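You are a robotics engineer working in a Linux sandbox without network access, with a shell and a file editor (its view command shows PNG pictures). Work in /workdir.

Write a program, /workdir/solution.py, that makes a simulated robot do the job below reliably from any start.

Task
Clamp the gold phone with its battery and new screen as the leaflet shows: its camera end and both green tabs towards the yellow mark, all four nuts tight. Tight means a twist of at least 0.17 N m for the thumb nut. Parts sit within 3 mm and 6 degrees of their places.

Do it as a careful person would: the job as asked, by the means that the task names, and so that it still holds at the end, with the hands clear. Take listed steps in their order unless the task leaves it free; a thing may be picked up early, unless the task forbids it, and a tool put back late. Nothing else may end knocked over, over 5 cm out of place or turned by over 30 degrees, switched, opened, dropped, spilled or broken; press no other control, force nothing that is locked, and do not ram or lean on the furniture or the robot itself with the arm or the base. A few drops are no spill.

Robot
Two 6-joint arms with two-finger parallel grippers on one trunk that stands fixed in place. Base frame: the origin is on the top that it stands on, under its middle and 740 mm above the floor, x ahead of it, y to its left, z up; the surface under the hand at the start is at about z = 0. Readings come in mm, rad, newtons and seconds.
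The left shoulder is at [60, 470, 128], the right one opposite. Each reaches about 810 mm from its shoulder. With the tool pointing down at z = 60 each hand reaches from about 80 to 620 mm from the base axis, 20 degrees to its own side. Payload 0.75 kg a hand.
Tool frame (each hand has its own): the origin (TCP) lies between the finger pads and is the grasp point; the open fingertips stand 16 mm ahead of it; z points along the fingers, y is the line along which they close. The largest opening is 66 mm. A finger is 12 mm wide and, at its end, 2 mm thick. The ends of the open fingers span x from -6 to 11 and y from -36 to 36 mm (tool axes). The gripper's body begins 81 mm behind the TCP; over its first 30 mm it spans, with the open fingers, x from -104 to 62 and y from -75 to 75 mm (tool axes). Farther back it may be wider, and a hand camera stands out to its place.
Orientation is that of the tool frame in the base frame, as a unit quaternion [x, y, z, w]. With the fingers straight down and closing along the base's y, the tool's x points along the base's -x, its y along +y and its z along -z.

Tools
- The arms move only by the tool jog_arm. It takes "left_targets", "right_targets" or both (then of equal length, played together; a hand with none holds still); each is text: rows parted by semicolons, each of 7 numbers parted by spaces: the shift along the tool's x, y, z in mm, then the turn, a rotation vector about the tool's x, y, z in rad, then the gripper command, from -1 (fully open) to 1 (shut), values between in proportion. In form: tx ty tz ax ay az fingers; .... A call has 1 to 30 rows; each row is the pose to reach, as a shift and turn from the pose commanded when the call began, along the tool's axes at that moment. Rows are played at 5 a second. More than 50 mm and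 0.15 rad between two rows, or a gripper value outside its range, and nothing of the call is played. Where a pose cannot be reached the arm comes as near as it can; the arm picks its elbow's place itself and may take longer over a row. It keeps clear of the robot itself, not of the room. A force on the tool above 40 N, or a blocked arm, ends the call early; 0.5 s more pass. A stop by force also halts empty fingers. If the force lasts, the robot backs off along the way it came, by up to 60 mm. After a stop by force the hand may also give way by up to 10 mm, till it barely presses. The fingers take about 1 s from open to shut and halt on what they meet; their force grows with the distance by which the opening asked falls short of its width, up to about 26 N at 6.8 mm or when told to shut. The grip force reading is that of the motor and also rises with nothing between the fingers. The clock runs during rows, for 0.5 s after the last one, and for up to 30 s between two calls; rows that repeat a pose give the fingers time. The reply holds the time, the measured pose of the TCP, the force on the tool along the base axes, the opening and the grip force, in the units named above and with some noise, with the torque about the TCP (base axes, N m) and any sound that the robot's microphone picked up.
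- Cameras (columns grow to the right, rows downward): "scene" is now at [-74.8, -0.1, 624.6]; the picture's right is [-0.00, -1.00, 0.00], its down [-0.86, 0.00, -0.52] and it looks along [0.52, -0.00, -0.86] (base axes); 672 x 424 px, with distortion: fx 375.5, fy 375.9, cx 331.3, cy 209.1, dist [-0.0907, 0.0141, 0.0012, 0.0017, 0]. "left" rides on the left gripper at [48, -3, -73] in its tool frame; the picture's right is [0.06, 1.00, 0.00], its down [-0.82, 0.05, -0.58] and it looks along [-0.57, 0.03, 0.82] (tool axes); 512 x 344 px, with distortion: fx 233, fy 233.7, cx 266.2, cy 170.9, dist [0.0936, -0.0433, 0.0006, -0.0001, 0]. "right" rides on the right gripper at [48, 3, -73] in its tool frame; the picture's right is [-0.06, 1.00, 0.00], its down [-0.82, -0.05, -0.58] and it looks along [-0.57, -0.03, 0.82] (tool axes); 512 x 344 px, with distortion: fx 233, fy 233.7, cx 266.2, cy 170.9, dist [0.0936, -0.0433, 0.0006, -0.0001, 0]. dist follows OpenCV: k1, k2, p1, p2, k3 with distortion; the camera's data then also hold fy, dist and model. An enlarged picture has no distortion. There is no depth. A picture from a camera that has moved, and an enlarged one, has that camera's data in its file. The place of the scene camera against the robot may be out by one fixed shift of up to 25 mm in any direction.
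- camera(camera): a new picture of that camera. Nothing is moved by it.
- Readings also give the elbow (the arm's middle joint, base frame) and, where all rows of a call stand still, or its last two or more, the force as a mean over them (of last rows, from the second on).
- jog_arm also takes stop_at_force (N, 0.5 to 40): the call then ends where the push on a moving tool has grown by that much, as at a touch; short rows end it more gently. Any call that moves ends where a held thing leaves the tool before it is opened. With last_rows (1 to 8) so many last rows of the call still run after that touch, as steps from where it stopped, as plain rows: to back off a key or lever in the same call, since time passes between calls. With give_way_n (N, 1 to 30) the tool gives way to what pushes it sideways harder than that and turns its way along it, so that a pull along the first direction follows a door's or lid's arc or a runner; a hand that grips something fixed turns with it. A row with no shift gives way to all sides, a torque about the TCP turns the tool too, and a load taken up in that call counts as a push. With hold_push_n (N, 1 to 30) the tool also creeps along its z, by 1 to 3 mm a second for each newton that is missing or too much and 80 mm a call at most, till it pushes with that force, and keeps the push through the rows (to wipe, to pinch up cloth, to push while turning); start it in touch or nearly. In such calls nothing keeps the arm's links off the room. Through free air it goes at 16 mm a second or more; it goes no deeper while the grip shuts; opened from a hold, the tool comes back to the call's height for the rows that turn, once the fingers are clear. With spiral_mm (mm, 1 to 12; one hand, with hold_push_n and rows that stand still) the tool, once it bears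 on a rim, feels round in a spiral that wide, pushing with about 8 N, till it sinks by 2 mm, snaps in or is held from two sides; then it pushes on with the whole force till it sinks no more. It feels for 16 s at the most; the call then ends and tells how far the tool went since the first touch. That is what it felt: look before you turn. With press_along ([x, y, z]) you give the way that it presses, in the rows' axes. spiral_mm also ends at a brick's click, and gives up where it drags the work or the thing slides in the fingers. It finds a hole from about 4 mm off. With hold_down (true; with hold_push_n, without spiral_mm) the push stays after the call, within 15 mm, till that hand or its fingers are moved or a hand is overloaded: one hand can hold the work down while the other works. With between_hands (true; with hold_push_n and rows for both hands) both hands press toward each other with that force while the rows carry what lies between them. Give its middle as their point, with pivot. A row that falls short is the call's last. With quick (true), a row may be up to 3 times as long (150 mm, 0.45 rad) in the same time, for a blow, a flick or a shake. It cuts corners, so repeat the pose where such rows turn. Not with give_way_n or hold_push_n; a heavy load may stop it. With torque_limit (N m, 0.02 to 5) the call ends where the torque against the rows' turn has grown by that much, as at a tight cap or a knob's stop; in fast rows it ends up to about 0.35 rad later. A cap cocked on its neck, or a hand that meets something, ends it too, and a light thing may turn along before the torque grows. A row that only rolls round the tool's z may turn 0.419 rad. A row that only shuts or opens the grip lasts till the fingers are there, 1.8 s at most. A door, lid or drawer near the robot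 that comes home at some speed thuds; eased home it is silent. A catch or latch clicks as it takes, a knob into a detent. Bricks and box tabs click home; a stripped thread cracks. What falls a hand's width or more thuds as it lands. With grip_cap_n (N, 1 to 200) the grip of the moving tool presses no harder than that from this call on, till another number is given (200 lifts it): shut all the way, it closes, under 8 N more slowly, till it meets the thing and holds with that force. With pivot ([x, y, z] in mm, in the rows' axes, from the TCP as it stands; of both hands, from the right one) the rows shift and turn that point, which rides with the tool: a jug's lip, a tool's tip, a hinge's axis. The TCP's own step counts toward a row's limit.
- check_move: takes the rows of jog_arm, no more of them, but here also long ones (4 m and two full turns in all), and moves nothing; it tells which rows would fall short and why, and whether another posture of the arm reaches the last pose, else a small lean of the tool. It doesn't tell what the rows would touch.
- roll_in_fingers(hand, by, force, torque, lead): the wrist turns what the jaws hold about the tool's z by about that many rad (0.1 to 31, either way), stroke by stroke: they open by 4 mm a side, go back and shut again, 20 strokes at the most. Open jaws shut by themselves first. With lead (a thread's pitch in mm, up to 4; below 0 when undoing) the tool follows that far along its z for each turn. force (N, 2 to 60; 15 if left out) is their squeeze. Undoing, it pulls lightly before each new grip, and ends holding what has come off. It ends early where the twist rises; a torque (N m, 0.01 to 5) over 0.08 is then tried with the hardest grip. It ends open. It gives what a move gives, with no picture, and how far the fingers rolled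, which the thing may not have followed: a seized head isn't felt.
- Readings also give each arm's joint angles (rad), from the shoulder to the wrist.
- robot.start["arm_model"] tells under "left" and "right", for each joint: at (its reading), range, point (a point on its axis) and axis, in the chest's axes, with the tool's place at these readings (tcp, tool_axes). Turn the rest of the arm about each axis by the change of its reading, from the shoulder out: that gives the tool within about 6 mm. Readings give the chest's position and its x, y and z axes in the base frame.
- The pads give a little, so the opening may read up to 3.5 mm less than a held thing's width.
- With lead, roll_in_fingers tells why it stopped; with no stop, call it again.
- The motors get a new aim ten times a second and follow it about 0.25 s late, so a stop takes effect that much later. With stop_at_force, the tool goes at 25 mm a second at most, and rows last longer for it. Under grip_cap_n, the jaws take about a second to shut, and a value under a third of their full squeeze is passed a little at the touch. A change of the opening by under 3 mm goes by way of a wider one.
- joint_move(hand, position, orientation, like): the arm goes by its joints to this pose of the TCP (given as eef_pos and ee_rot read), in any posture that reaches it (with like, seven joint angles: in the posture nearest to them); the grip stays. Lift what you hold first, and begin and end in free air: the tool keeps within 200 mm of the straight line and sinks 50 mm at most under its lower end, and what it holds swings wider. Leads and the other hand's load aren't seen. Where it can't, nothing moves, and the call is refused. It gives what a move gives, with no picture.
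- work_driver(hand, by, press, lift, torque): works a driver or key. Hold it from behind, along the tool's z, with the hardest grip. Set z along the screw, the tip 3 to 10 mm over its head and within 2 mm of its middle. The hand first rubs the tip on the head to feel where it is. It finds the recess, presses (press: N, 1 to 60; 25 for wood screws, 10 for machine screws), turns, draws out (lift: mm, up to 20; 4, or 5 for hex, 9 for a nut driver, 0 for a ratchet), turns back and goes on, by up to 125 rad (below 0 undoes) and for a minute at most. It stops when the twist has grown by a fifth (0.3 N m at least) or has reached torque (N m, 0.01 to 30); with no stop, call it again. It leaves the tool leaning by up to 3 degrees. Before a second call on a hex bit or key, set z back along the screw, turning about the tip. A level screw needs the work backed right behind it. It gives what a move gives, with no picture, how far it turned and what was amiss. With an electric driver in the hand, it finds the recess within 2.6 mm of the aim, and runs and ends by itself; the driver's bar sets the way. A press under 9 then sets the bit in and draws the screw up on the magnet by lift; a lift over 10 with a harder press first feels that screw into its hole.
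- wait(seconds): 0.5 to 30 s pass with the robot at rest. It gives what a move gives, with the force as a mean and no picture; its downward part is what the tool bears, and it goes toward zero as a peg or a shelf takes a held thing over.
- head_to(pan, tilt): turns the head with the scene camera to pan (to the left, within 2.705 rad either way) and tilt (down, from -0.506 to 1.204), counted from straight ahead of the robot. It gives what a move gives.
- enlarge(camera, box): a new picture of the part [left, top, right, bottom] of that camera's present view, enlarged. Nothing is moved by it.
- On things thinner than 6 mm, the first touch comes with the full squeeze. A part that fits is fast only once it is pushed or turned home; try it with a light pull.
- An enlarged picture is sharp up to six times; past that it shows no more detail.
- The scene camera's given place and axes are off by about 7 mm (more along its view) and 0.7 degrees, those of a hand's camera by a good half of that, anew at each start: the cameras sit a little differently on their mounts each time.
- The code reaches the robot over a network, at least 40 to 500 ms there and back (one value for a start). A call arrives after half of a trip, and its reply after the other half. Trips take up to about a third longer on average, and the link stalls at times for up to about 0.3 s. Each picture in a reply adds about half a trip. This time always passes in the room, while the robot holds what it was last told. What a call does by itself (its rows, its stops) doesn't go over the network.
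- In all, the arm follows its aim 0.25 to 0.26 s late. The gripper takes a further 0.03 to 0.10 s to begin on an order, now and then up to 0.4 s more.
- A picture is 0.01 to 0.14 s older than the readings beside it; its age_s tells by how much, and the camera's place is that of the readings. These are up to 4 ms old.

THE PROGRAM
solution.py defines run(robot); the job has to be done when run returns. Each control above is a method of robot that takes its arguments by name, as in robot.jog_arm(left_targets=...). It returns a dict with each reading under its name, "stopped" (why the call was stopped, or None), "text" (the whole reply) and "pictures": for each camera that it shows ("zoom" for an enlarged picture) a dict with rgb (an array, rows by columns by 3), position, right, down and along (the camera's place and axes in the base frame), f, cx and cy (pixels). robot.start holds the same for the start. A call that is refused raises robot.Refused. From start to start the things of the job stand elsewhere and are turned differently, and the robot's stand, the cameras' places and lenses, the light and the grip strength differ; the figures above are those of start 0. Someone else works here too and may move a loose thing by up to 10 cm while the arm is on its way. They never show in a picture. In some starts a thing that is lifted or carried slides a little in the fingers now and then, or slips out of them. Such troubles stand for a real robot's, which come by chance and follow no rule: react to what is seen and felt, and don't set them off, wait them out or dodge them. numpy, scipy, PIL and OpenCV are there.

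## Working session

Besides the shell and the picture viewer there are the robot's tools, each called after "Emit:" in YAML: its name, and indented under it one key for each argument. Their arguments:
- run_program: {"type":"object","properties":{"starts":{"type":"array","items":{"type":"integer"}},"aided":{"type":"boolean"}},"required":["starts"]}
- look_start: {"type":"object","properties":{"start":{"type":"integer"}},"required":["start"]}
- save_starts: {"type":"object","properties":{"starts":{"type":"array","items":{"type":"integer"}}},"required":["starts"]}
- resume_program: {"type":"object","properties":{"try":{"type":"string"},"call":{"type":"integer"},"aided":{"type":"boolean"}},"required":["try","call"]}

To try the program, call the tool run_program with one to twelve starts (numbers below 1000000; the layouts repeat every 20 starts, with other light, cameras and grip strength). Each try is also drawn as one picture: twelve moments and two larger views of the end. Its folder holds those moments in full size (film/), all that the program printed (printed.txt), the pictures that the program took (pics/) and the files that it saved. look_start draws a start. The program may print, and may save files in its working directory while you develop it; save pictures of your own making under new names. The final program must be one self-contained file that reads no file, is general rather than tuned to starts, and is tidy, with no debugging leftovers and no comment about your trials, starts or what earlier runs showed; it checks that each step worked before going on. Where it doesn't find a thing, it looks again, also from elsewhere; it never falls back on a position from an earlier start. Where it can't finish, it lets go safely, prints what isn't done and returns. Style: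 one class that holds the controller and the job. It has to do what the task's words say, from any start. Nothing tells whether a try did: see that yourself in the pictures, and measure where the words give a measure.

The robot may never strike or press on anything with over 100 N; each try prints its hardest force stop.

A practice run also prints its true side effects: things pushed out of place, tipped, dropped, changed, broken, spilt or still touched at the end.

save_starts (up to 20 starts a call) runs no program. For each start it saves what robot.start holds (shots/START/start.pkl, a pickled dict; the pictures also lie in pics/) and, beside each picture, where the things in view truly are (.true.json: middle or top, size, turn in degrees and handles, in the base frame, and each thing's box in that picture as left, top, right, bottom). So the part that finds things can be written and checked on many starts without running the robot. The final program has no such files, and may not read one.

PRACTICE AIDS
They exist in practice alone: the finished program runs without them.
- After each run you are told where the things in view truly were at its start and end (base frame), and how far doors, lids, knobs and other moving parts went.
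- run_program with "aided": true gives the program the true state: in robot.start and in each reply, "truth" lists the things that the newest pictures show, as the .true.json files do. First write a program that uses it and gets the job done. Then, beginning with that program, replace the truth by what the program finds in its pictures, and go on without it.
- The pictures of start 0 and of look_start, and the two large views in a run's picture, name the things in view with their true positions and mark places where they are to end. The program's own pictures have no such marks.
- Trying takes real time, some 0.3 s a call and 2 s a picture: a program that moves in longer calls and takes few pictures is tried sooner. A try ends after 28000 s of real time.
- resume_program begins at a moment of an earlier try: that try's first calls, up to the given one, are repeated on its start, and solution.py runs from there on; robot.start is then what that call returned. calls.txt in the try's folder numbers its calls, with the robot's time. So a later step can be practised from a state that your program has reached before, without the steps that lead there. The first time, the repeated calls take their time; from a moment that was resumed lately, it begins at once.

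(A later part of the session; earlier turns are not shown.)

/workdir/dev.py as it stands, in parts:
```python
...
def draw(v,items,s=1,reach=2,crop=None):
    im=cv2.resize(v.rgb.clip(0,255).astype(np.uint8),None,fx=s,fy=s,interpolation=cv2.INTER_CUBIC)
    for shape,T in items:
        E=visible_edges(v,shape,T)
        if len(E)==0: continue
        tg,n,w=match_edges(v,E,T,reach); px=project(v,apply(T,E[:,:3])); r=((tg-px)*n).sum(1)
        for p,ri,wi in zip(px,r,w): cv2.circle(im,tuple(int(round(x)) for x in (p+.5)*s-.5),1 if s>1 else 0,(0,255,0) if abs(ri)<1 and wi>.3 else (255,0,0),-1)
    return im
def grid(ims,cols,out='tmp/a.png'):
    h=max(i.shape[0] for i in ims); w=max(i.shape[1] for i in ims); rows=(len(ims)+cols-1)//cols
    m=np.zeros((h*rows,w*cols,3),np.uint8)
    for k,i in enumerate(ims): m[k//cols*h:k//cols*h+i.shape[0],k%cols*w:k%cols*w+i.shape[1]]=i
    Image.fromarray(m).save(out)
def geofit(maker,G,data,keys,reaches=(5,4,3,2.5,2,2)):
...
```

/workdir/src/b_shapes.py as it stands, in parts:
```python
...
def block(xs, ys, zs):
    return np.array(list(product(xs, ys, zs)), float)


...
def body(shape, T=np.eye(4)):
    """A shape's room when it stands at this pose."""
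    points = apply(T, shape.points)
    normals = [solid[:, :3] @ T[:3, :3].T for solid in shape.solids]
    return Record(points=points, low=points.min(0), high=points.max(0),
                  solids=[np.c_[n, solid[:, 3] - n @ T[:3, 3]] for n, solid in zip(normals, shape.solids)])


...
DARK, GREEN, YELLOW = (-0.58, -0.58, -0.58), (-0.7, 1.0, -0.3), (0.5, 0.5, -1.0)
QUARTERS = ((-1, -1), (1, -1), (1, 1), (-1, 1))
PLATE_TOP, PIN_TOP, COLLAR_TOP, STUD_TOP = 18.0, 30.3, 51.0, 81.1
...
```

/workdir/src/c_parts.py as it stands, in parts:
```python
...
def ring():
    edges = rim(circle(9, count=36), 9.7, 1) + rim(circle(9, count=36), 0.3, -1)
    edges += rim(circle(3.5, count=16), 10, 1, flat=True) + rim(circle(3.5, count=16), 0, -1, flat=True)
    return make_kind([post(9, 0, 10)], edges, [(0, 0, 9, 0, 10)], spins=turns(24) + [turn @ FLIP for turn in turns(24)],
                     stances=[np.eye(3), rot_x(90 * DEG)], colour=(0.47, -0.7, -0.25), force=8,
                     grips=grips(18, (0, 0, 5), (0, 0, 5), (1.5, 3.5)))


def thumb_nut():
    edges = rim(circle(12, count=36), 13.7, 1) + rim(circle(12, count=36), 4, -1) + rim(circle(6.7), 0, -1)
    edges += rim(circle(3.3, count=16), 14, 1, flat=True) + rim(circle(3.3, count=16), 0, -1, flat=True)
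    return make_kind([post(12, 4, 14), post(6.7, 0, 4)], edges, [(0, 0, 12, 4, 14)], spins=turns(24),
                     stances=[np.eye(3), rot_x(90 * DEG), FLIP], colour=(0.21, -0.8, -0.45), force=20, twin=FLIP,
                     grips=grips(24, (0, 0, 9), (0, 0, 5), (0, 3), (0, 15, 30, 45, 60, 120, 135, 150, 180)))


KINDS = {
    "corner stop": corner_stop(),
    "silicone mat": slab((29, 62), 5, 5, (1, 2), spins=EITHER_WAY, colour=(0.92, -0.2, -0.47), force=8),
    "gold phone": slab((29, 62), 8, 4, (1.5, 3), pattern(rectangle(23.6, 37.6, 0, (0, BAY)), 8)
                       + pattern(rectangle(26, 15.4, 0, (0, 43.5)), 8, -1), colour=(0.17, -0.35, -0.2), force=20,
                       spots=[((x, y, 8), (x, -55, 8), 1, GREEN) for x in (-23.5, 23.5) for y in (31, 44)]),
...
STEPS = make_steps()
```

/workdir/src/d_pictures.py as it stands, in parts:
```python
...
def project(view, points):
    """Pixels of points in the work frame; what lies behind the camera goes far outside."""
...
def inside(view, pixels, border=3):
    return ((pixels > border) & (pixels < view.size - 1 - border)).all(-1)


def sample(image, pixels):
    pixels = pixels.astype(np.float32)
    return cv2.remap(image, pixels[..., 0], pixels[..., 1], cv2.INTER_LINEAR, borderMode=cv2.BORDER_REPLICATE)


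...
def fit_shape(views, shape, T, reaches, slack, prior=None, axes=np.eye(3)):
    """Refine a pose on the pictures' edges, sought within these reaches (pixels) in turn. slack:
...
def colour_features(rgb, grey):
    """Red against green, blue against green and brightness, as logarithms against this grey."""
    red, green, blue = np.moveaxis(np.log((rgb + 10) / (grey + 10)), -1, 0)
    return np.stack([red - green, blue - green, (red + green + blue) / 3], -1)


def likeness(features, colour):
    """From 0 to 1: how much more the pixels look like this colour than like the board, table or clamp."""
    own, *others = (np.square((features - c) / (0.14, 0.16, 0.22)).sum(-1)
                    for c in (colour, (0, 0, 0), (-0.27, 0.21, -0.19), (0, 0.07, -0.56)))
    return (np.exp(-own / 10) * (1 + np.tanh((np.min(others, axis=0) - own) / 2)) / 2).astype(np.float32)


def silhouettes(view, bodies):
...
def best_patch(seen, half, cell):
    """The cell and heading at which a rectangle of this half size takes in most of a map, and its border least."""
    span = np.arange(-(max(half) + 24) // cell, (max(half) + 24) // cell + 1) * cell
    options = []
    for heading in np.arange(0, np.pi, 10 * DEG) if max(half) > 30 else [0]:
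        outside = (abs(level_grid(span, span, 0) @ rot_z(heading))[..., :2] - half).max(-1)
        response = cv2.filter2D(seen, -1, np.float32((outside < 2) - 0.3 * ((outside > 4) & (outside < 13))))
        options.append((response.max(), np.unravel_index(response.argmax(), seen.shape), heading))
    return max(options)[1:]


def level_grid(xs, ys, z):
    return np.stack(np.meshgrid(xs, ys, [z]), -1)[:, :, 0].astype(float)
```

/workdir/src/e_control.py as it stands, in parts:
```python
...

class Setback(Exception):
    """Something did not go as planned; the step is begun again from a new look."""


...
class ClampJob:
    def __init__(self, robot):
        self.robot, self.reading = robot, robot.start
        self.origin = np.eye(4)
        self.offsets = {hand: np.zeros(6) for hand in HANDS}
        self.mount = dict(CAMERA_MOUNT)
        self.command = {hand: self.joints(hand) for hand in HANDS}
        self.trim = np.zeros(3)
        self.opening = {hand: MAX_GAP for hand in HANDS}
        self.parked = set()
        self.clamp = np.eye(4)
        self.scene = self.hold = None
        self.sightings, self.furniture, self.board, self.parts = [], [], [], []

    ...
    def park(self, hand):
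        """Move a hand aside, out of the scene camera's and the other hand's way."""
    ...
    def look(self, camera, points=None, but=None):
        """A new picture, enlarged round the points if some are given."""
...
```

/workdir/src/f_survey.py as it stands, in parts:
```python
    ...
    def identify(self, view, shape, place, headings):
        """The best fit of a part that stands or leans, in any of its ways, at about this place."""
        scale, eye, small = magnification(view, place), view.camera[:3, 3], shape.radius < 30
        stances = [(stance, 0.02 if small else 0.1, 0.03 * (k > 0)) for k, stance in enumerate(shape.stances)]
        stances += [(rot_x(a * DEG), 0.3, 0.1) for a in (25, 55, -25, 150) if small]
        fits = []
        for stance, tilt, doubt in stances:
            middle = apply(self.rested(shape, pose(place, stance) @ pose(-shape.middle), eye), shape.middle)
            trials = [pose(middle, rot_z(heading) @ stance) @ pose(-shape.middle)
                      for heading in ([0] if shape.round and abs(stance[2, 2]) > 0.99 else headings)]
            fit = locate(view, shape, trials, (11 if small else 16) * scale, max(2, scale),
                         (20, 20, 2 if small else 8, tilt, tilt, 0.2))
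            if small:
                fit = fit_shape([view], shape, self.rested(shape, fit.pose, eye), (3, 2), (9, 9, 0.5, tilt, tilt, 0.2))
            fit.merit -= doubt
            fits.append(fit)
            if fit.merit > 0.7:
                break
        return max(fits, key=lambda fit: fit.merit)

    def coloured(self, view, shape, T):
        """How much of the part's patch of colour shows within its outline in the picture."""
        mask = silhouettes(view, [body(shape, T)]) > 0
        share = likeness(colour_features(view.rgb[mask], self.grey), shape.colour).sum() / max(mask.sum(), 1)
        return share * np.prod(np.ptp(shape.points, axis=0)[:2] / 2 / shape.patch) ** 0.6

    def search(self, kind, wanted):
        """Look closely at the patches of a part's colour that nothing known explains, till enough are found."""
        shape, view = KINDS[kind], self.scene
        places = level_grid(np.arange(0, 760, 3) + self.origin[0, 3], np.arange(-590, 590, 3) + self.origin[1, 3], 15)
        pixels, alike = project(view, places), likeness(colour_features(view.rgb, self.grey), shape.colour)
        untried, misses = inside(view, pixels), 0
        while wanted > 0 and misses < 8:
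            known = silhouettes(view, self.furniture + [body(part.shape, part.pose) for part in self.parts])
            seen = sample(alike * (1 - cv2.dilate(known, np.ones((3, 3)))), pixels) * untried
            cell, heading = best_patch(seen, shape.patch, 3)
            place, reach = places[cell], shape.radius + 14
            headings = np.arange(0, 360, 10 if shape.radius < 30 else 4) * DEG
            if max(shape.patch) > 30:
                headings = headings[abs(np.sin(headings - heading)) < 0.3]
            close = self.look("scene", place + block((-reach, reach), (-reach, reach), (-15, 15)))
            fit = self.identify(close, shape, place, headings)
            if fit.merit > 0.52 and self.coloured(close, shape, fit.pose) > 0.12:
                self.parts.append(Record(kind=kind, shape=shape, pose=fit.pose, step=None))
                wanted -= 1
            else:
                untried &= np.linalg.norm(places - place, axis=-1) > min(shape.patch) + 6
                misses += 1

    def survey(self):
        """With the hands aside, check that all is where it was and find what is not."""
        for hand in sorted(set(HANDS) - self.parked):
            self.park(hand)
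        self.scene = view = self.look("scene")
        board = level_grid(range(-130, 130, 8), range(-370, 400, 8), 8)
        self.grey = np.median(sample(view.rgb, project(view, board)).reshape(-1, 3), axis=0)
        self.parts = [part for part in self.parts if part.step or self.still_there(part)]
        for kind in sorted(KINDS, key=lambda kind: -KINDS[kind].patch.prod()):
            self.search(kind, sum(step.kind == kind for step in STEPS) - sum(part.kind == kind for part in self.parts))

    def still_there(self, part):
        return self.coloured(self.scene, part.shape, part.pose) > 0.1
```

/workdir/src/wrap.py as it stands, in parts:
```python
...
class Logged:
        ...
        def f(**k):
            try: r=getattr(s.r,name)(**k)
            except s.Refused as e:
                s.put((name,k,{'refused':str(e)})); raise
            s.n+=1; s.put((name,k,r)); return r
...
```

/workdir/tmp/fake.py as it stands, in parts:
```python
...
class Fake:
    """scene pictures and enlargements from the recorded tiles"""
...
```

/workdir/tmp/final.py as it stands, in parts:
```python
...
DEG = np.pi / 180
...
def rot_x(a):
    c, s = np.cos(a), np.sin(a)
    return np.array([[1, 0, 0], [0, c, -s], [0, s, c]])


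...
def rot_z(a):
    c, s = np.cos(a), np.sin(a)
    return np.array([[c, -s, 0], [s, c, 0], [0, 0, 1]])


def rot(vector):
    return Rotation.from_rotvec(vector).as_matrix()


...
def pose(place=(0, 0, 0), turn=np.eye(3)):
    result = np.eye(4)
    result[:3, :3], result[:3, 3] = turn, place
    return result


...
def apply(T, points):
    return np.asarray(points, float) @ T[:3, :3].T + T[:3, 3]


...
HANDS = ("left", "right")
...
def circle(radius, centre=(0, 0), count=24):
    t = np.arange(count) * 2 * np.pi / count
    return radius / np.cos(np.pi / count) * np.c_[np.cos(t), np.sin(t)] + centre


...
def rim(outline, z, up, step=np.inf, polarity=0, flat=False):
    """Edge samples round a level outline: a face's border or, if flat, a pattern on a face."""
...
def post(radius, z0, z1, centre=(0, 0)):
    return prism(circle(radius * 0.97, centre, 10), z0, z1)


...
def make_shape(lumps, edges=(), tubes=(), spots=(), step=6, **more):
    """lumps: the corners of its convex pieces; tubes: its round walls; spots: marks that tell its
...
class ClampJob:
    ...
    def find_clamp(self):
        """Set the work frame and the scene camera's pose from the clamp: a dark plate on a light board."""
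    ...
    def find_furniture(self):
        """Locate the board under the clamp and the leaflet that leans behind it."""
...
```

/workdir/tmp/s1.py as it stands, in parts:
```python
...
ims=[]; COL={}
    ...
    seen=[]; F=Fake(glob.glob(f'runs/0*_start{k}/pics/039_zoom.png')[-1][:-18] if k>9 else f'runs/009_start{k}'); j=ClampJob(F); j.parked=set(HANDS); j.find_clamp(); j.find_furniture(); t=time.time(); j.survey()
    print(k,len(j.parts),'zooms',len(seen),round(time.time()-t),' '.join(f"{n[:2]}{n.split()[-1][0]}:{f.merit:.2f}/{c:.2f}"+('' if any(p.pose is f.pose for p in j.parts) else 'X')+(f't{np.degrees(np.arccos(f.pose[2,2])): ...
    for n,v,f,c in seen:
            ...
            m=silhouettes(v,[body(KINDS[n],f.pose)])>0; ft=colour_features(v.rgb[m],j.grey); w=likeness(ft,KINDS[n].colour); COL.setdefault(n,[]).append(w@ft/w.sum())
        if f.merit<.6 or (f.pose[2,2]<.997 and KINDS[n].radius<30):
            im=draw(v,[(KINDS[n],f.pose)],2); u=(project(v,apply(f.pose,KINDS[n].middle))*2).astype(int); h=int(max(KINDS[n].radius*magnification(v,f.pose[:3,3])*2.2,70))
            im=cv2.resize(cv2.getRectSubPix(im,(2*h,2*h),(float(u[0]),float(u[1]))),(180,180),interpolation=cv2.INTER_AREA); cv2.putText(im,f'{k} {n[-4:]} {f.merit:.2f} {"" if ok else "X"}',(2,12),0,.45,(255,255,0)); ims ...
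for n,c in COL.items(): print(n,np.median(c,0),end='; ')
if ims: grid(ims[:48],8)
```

```bash
cd /workdir; python3 - <<'EOF'
s=open('src/d_pictures.py').read()
s=s.replace('''        outside = (abs(level_grid(span, span, 0) @ rot_z(heading))[..., :2] - half).max(-1)
        response = cv2.filter2D(seen, -1, np.float32((outside < 2) - 0.3 * ((outside > 4) & (outside < 13))))''','''        offset = abs(level_grid(span, span, 0) @ rot_z(heading))[..., :2]
        outside, weight = (offset - half).max(-1), 1 - 0.1 * np.square(offset / half).sum(-1)
        response = cv2.filter2D(seen, -1, np.float32(weight * (outside < 2) - 0.5 * ((outside > 4) & (outside < 13))))''')
s=s.replace("for c in (colour, (0, 0, 0), (-0.27, 0.21, -0.19), (0, 0.07, -0.56)))","for c in (colour, (0, 0, 0), TABLE_BLUE, (0, 0.07, -0.56)))")
open('src/d_pictures.py','w').write(s)
s=open('src/b_shapes.py').read()
s=s.replace("QUARTERS = ((","TABLE_BLUE = (-0.27, 0.21, -0.19)\nQUARTERS = ((")
open('src/b_shapes.py','w').write(s)
s=open('src/c_parts.py').read()
s=s.replace("colour=(0.47, -0.7, -0.25)","colour=(0.47, -0.75, -0.3)").replace("colour=(0.21, -0.8, -0.45)","colour=(0.22, -0.85, -0.5)")
open('src/c_parts.py','w').write(s)
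s=open('src/f_survey.py').read()
s=s.replace('''        stances += [(rot_x(a * DEG), 0.3, 0.1) for a in (25, 55, -25, 150) if small]
''','''        stances += ([(rot_x(a * DEG), 0.3, 0.1) for a in (25, 55, -25, 150)] if small else
                    [(rot(np.array(lean) * DEG), 0.1, 0) for lean in ((9, 0, 0), (-9, 0, 0), (0, 12, 0), (0, -12, 0))])
''').replace("(11 if small else 16) * scale","16 * scale")
a=s.index("    def search("); b=s.index("    def still_there(")
s=s[:a]+'''    def search(self, kind, wanted):
        """Look closely at the patches of a part's colour that nothing known explains, till enough are found."""
        shape, view, chart = KINDS[kind], self.scene, self.chart
        alike, untried, doubtful = likeness(chart.features, shape.colour), chart.table.copy(), []

        def accept(fit):
            self.parts.append(Record(kind=kind, shape=shape, pose=fit.pose, step=None))

        while wanted > 0 and len(doubtful) < 7:
            known = silhouettes(view, self.furniture + [body(part.shape, part.pose) for part in self.parts])
            seen = sample(alike * (1 - cv2.dilate(known, np.ones((3, 3)))), chart.pixels) * untried
            cell, heading = best_patch(seen, shape.patch, CELL)
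            place, reach = chart.places[cell], shape.radius + 16
            headings = np.arange(0, 360, 10 if shape.radius < 30 else 4) * DEG
            if max(shape.patch) > 30:
                headings = headings[abs(np.sin(headings - heading)) < 0.3]
            close = self.look("scene", place + block((-reach, reach), (-reach, reach), (-15, 15)))
            fit = self.identify(close, shape, place, headings)
            fit.merit *= 0.12 < self.coloured(close, shape, fit.pose) < 1.3
            if fit.merit > 0.58:
                accept(fit)
                wanted -= 1
            else:
                untried &= np.linalg.norm(chart.places - place, axis=-1) > min(shape.patch) + 6
                doubtful.append(fit)
        for fit in sorted(doubtful, key=lambda fit: -fit.merit):
            taken = any(np.linalg.norm((part.pose - fit.pose)[:3, 3]) < 20 for part in self.parts)
            if wanted > 0 and fit.merit > 0.45 and not taken:
                accept(fit)
                wanted -= 1

    def draw_chart(self):
        """Take a scene picture and lay a grid of places over the table in it."""
        self.scene = view = self.look("scene")
        board = level_grid(range(-130, 130, 8), range(-370, 400, 8), 8)
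        self.grey = np.median(sample(view.rgb, project(view, board)).reshape(-1, 3), axis=0)
        x, y = self.origin[:2, 3]
        places = level_grid(np.arange(x - 60, x + 780, CELL), np.arange(y - 630, y + 630, CELL), 15)
        pixels, features = project(view, places), colour_features(view.rgb, self.grey)
        blue = np.linalg.norm((sample(features, pixels) - TABLE_BLUE) * (1, 1, 0.3), axis=-1) < 0.13
        blue = cv2.morphologyEx(np.uint8(blue & inside(view, pixels)), cv2.MORPH_OPEN, np.ones((9, 9)))
        table = cv2.fillConvexPoly(np.zeros_like(blue), cv2.convexHull(cv2.findNonZero(blue)), 1)
        self.chart = Record(places=places, pixels=pixels, features=features, table=table > 0)

    def survey(self):
        """With the hands aside, check that all is where it was and find what is not."""
        for hand in sorted(set(HANDS) - self.parked):
            self.park(hand)
        self.draw_chart()
        self.parts = [part for part in self.parts if part.step or self.still_there(part)]
        for kind in sorted(KINDS, key=lambda kind: -KINDS[kind].patch.prod()):
            wanted = sum(step.kind == kind for step in STEPS) - sum(part.kind == kind for part in self.parts)
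            if wanted:
                self.search(kind, wanted)

'''+s[b:]
open('src/f_survey.py','w').write(s)
s=open('src/e_control.py').read()
s=s.replace('''class Setback(''','''CELL = 3.0


class Setback(''').replace("self.scene = self.hold = None","self.scene = self.chart = self.grey = self.hold = None")
open('src/e_control.py','w').write(s)
s=open('tmp/s1.py').read()
s=s.replace("""for n,v,f,c in seen))""","""for n,v,f,c in seen if f.merit<.66))""").replace("for n,c in COL.items(): print(n,np.median(c,0),end='; ')","").replace("if f.merit<.6 or (f.pose[2,2]<.997 and KINDS[n].radius<30):","if .35<f.merit<.64 or (ok and f.pose[2,2]<.997 and KINDS[n].radius<30):").replace("grid(ims[:48],8)","grid(ims[:24],8,f'tmp/s{sys.argv[1]}.png')")
open('tmp/s1.py','w').write(s)
EOF
(python3 tmp/s1.py 0 1 2 3 4 > tmp/o1.txt) & sleep 3; python3 tmp/s1.py 5 6 7 8 9 > tmp/o2.txt; wait; cat tmp/o1.txt tmp/o2.txt; python3 mont.py 1 1 tmp/s0.png tmp/s5.png
```

```text
0 20 zooms 23 17 bab:0.00/0.41X bab:0.10/0.40Xt13 bab:0.14/0.36Xt10 thn:0.65/0.76
1 20 zooms 27 24 bab:0.36/0.36Xt10 thn:0.49/0.47t89 thn:0.19/0.32Xt90 thn:0.23/0.35Xt63 thn:0.21/0.31Xt180 thn:0.24/0.37Xt90 thn:0.21/0.30X thn:0.22/0.34Xt90
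2 20 zooms 31 25 bab:0.12/0.29Xt14 bab:0.20/0.40Xt10 bab:0.28/0.31Xt11 bab:0.21/0.42Xt11 prp:0.00/4.63Xt5 bur:0.55/0.67t90 bur:0.24/0.24X bur:0.25/0.25X bur:0.24/0.25X bur:0.51/0.39X bur:0.00/0.09Xt60 bur:0.00/0.10Xt62
3 20 zooms 31 30 bab:0.11/0.41Xt9 bab:0.27/0.39Xt9 cos:0.40/0.27Xt89 thn:0.52/0.46t91 thn:0.37/0.40Xt90 thn:0.30/0.32Xt26 thn:0.25/0.29X thn:0.20/0.35Xt90 thn:0.24/0.26Xt29 thn:0.36/0.40Xt90 prp:0.00/4.52Xt5 bur:0.32/0.33Xt90
4 20 zooms 27 27 bab:0.39/0.49Xt13 thn:0.22/0.39Xt90 thn:0.56/0.41t90 thn:0.23/0.28Xt180 thn:0.22/0.38Xt90 thn:0.23/0.27X thn:0.21/0.36Xt90 thn:0.23/0.41Xt90
5 20 zooms 21 11 bab:0.34/0.37Xt9
6 20 zooms 25 18 bab:0.35/0.41Xt7 bab:0.16/0.41Xt10 bab:0.20/0.39X prp:0.00/0.02Xt9 prp:0.28/1.19Xt12
7 19 zooms 27 18 nes:0.00/0.30X nes:0.04/0.25X nes:0.00/0.27X nes:0.00/0.27X nes:0.20/0.19Xt12 nes:0.00/0.24X nes:0.00/0.25X bab:0.31/0.43X
8 20 zooms 25 13 bab:0.39/0.57Xt17 bab:0.20/0.44Xt22 bab:0.27/0.41Xt23 bab:0.52/0.36Xt12 bur:0.32/0.32Xt90
9 19 zooms 31 30 nes:0.00/0.27X nes:0.00/0.21X nes:0.00/0.25X nes:0.00/0.23X nes:0.16/0.20Xt9 nes:0.00/0.19X nes:0.00/0.25X bab:0.35/0.41Xt9 bab:0.11/0.39Xt9 cos:0.32/0.32Xt90 cos:0.46/0.21Xt90 cos:0.53/0.19Xt90
```

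View /workdir/tmp/a.png

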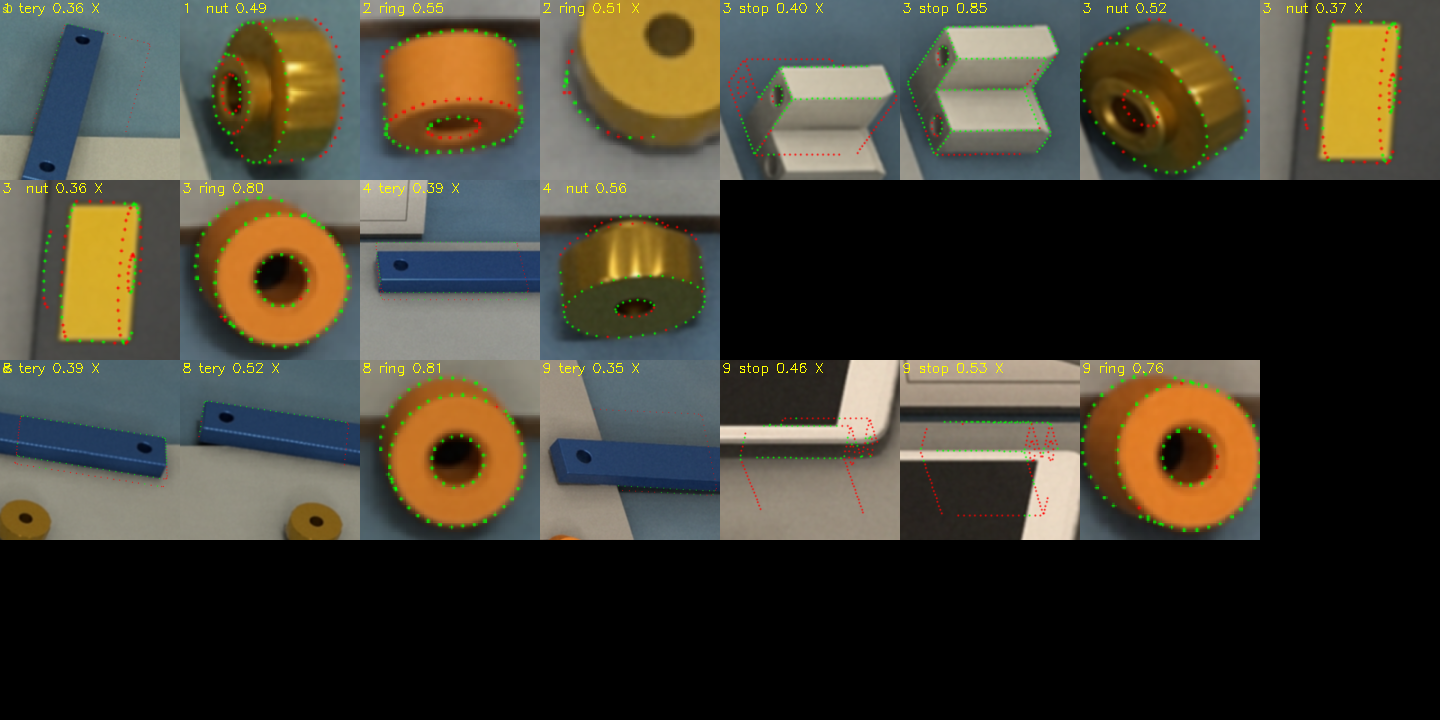

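```bash
cd /workdir; sed -i 's/key=lambda kind: -KINDS\[kind\].patch.prod()/key=lambda kind: -max(KINDS[kind].patch)/' src/f_survey.py; cat > tmp/s4.py <<'EOF'
exec(open('tmp/fake.py').read())
F=Fake('runs/009_start7'); j=ClampJob(F); j.find_clamp(); j.find_furniture(); j.draw_chart()
known=silhouettes(j.scene,j.furniture); seen=sample(likeness(j.chart.features,KINDS['new screen'].colour)*(1-cv2.dilate(known,np.ones((3,3)))),j.chart.pixels)*j.chart.table
top=sample(j.scene.rgb,j.chart.pixels)*(0.4+0.6*j.chart.table[...,None]); top[...,0]=np.maximum(top[...,0],seen*400)
ims=[top.clip(0,255).astype(np.uint8).transpose(1,0,2)[::-1,::-1]]
def nut(R=12,H=13.7,z=4.3,hub=6.7,z0=0,hr=3.3,hb=4):
    return make_shape([post(R,z,H),post(hub,z0,z)],rim(circle(R,count=36),H,1)+rim(circle(R,count=36),z,-1)+rim(circle(hub),z0,-1)+rim(circle(hr,count=16),H,1,flat=True)+rim(circle(hb,count=16),z0,-1,flat=True),[(0,0,R,z,H)])
def ring(R=9,H=9.7,z=.3,hr=3.5):
    return make_shape([post(R,0,10)],rim(circle(R,count=36),H,1)+rim(circle(R,count=36),z,-1)+rim(circle(hr,count=16),H+.2,1,flat=True)+rim(circle(hr,count=16),z-.2,-1,flat=True),[(0,0,R,z,H)])
_i=ClampJob.identify
def ident(s,v,sh,pl,r):
    f=_i(s,v,sh,pl,r); S.append((v,f)); return f
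ClampJob.identify=ident
for kind,mk,G,keys,ks in(('thumb nut',nut,dict(R=12,H=13.7,z=4.3,hub=6.7,z0=0,hr=3.3,hb=4),['R','z','hub','z0','hr','hb'],(1,3,4)),('buffer ring',ring,dict(R=9,H=9.7,z=.3,hr=3.5),['R','z','hr'],(2,3))):
    data=[]
    for k in ks:
        S=[]; F=Fake(f'runs/009_start{k}'); j=ClampJob(F); j.find_clamp(); j.find_furniture(); j.draw_chart(); j.search('gold phone',1); j.search('buffer ring',4*(kind!='buffer ring')); n=len(j.parts); j.search(kind,4)
        data+=[[v,f.pose,(9,9,.5,.2,.2,.2) if f.pose[2,2]<.99 else (9,9,.5,.01,.01,.2)] for v,f in S if any(f.pose is p.pose for p in j.parts[n:])]
    G=geofit(mk,G,data,keys,(4,4,3,3,2,2))
    for d in data:
        if d[1][2,2]<.5:
            u=project(d[0],apply(d[1],(0,0,6)))*3; ims.append(cv2.getRectSubPix(draw(d[0],[(mk(**G),d[1])],3),(300,280),(float(u[0]),float(u[1])))); print(round(fit_shape([d[0]],mk(**G),d[1],(2,2),d[2]).score,2),np.degrees(np.arccos(d[1][2,2])).round(),end='; ')
grid(ims,3)
EOF
python3 tmp/s4.py
```

```text
{'R': 11.99, 'z': 4.72, 'hub': 6.71, 'z0': 0.7, 'hr': 3.22, 'hb': 4.13}
0.81 89.0; 0.73 91.0; 0.84 90.0; {'R': 8.91, 'z': 0.97, 'hr': 3.38}
0.67 93.0; 
```

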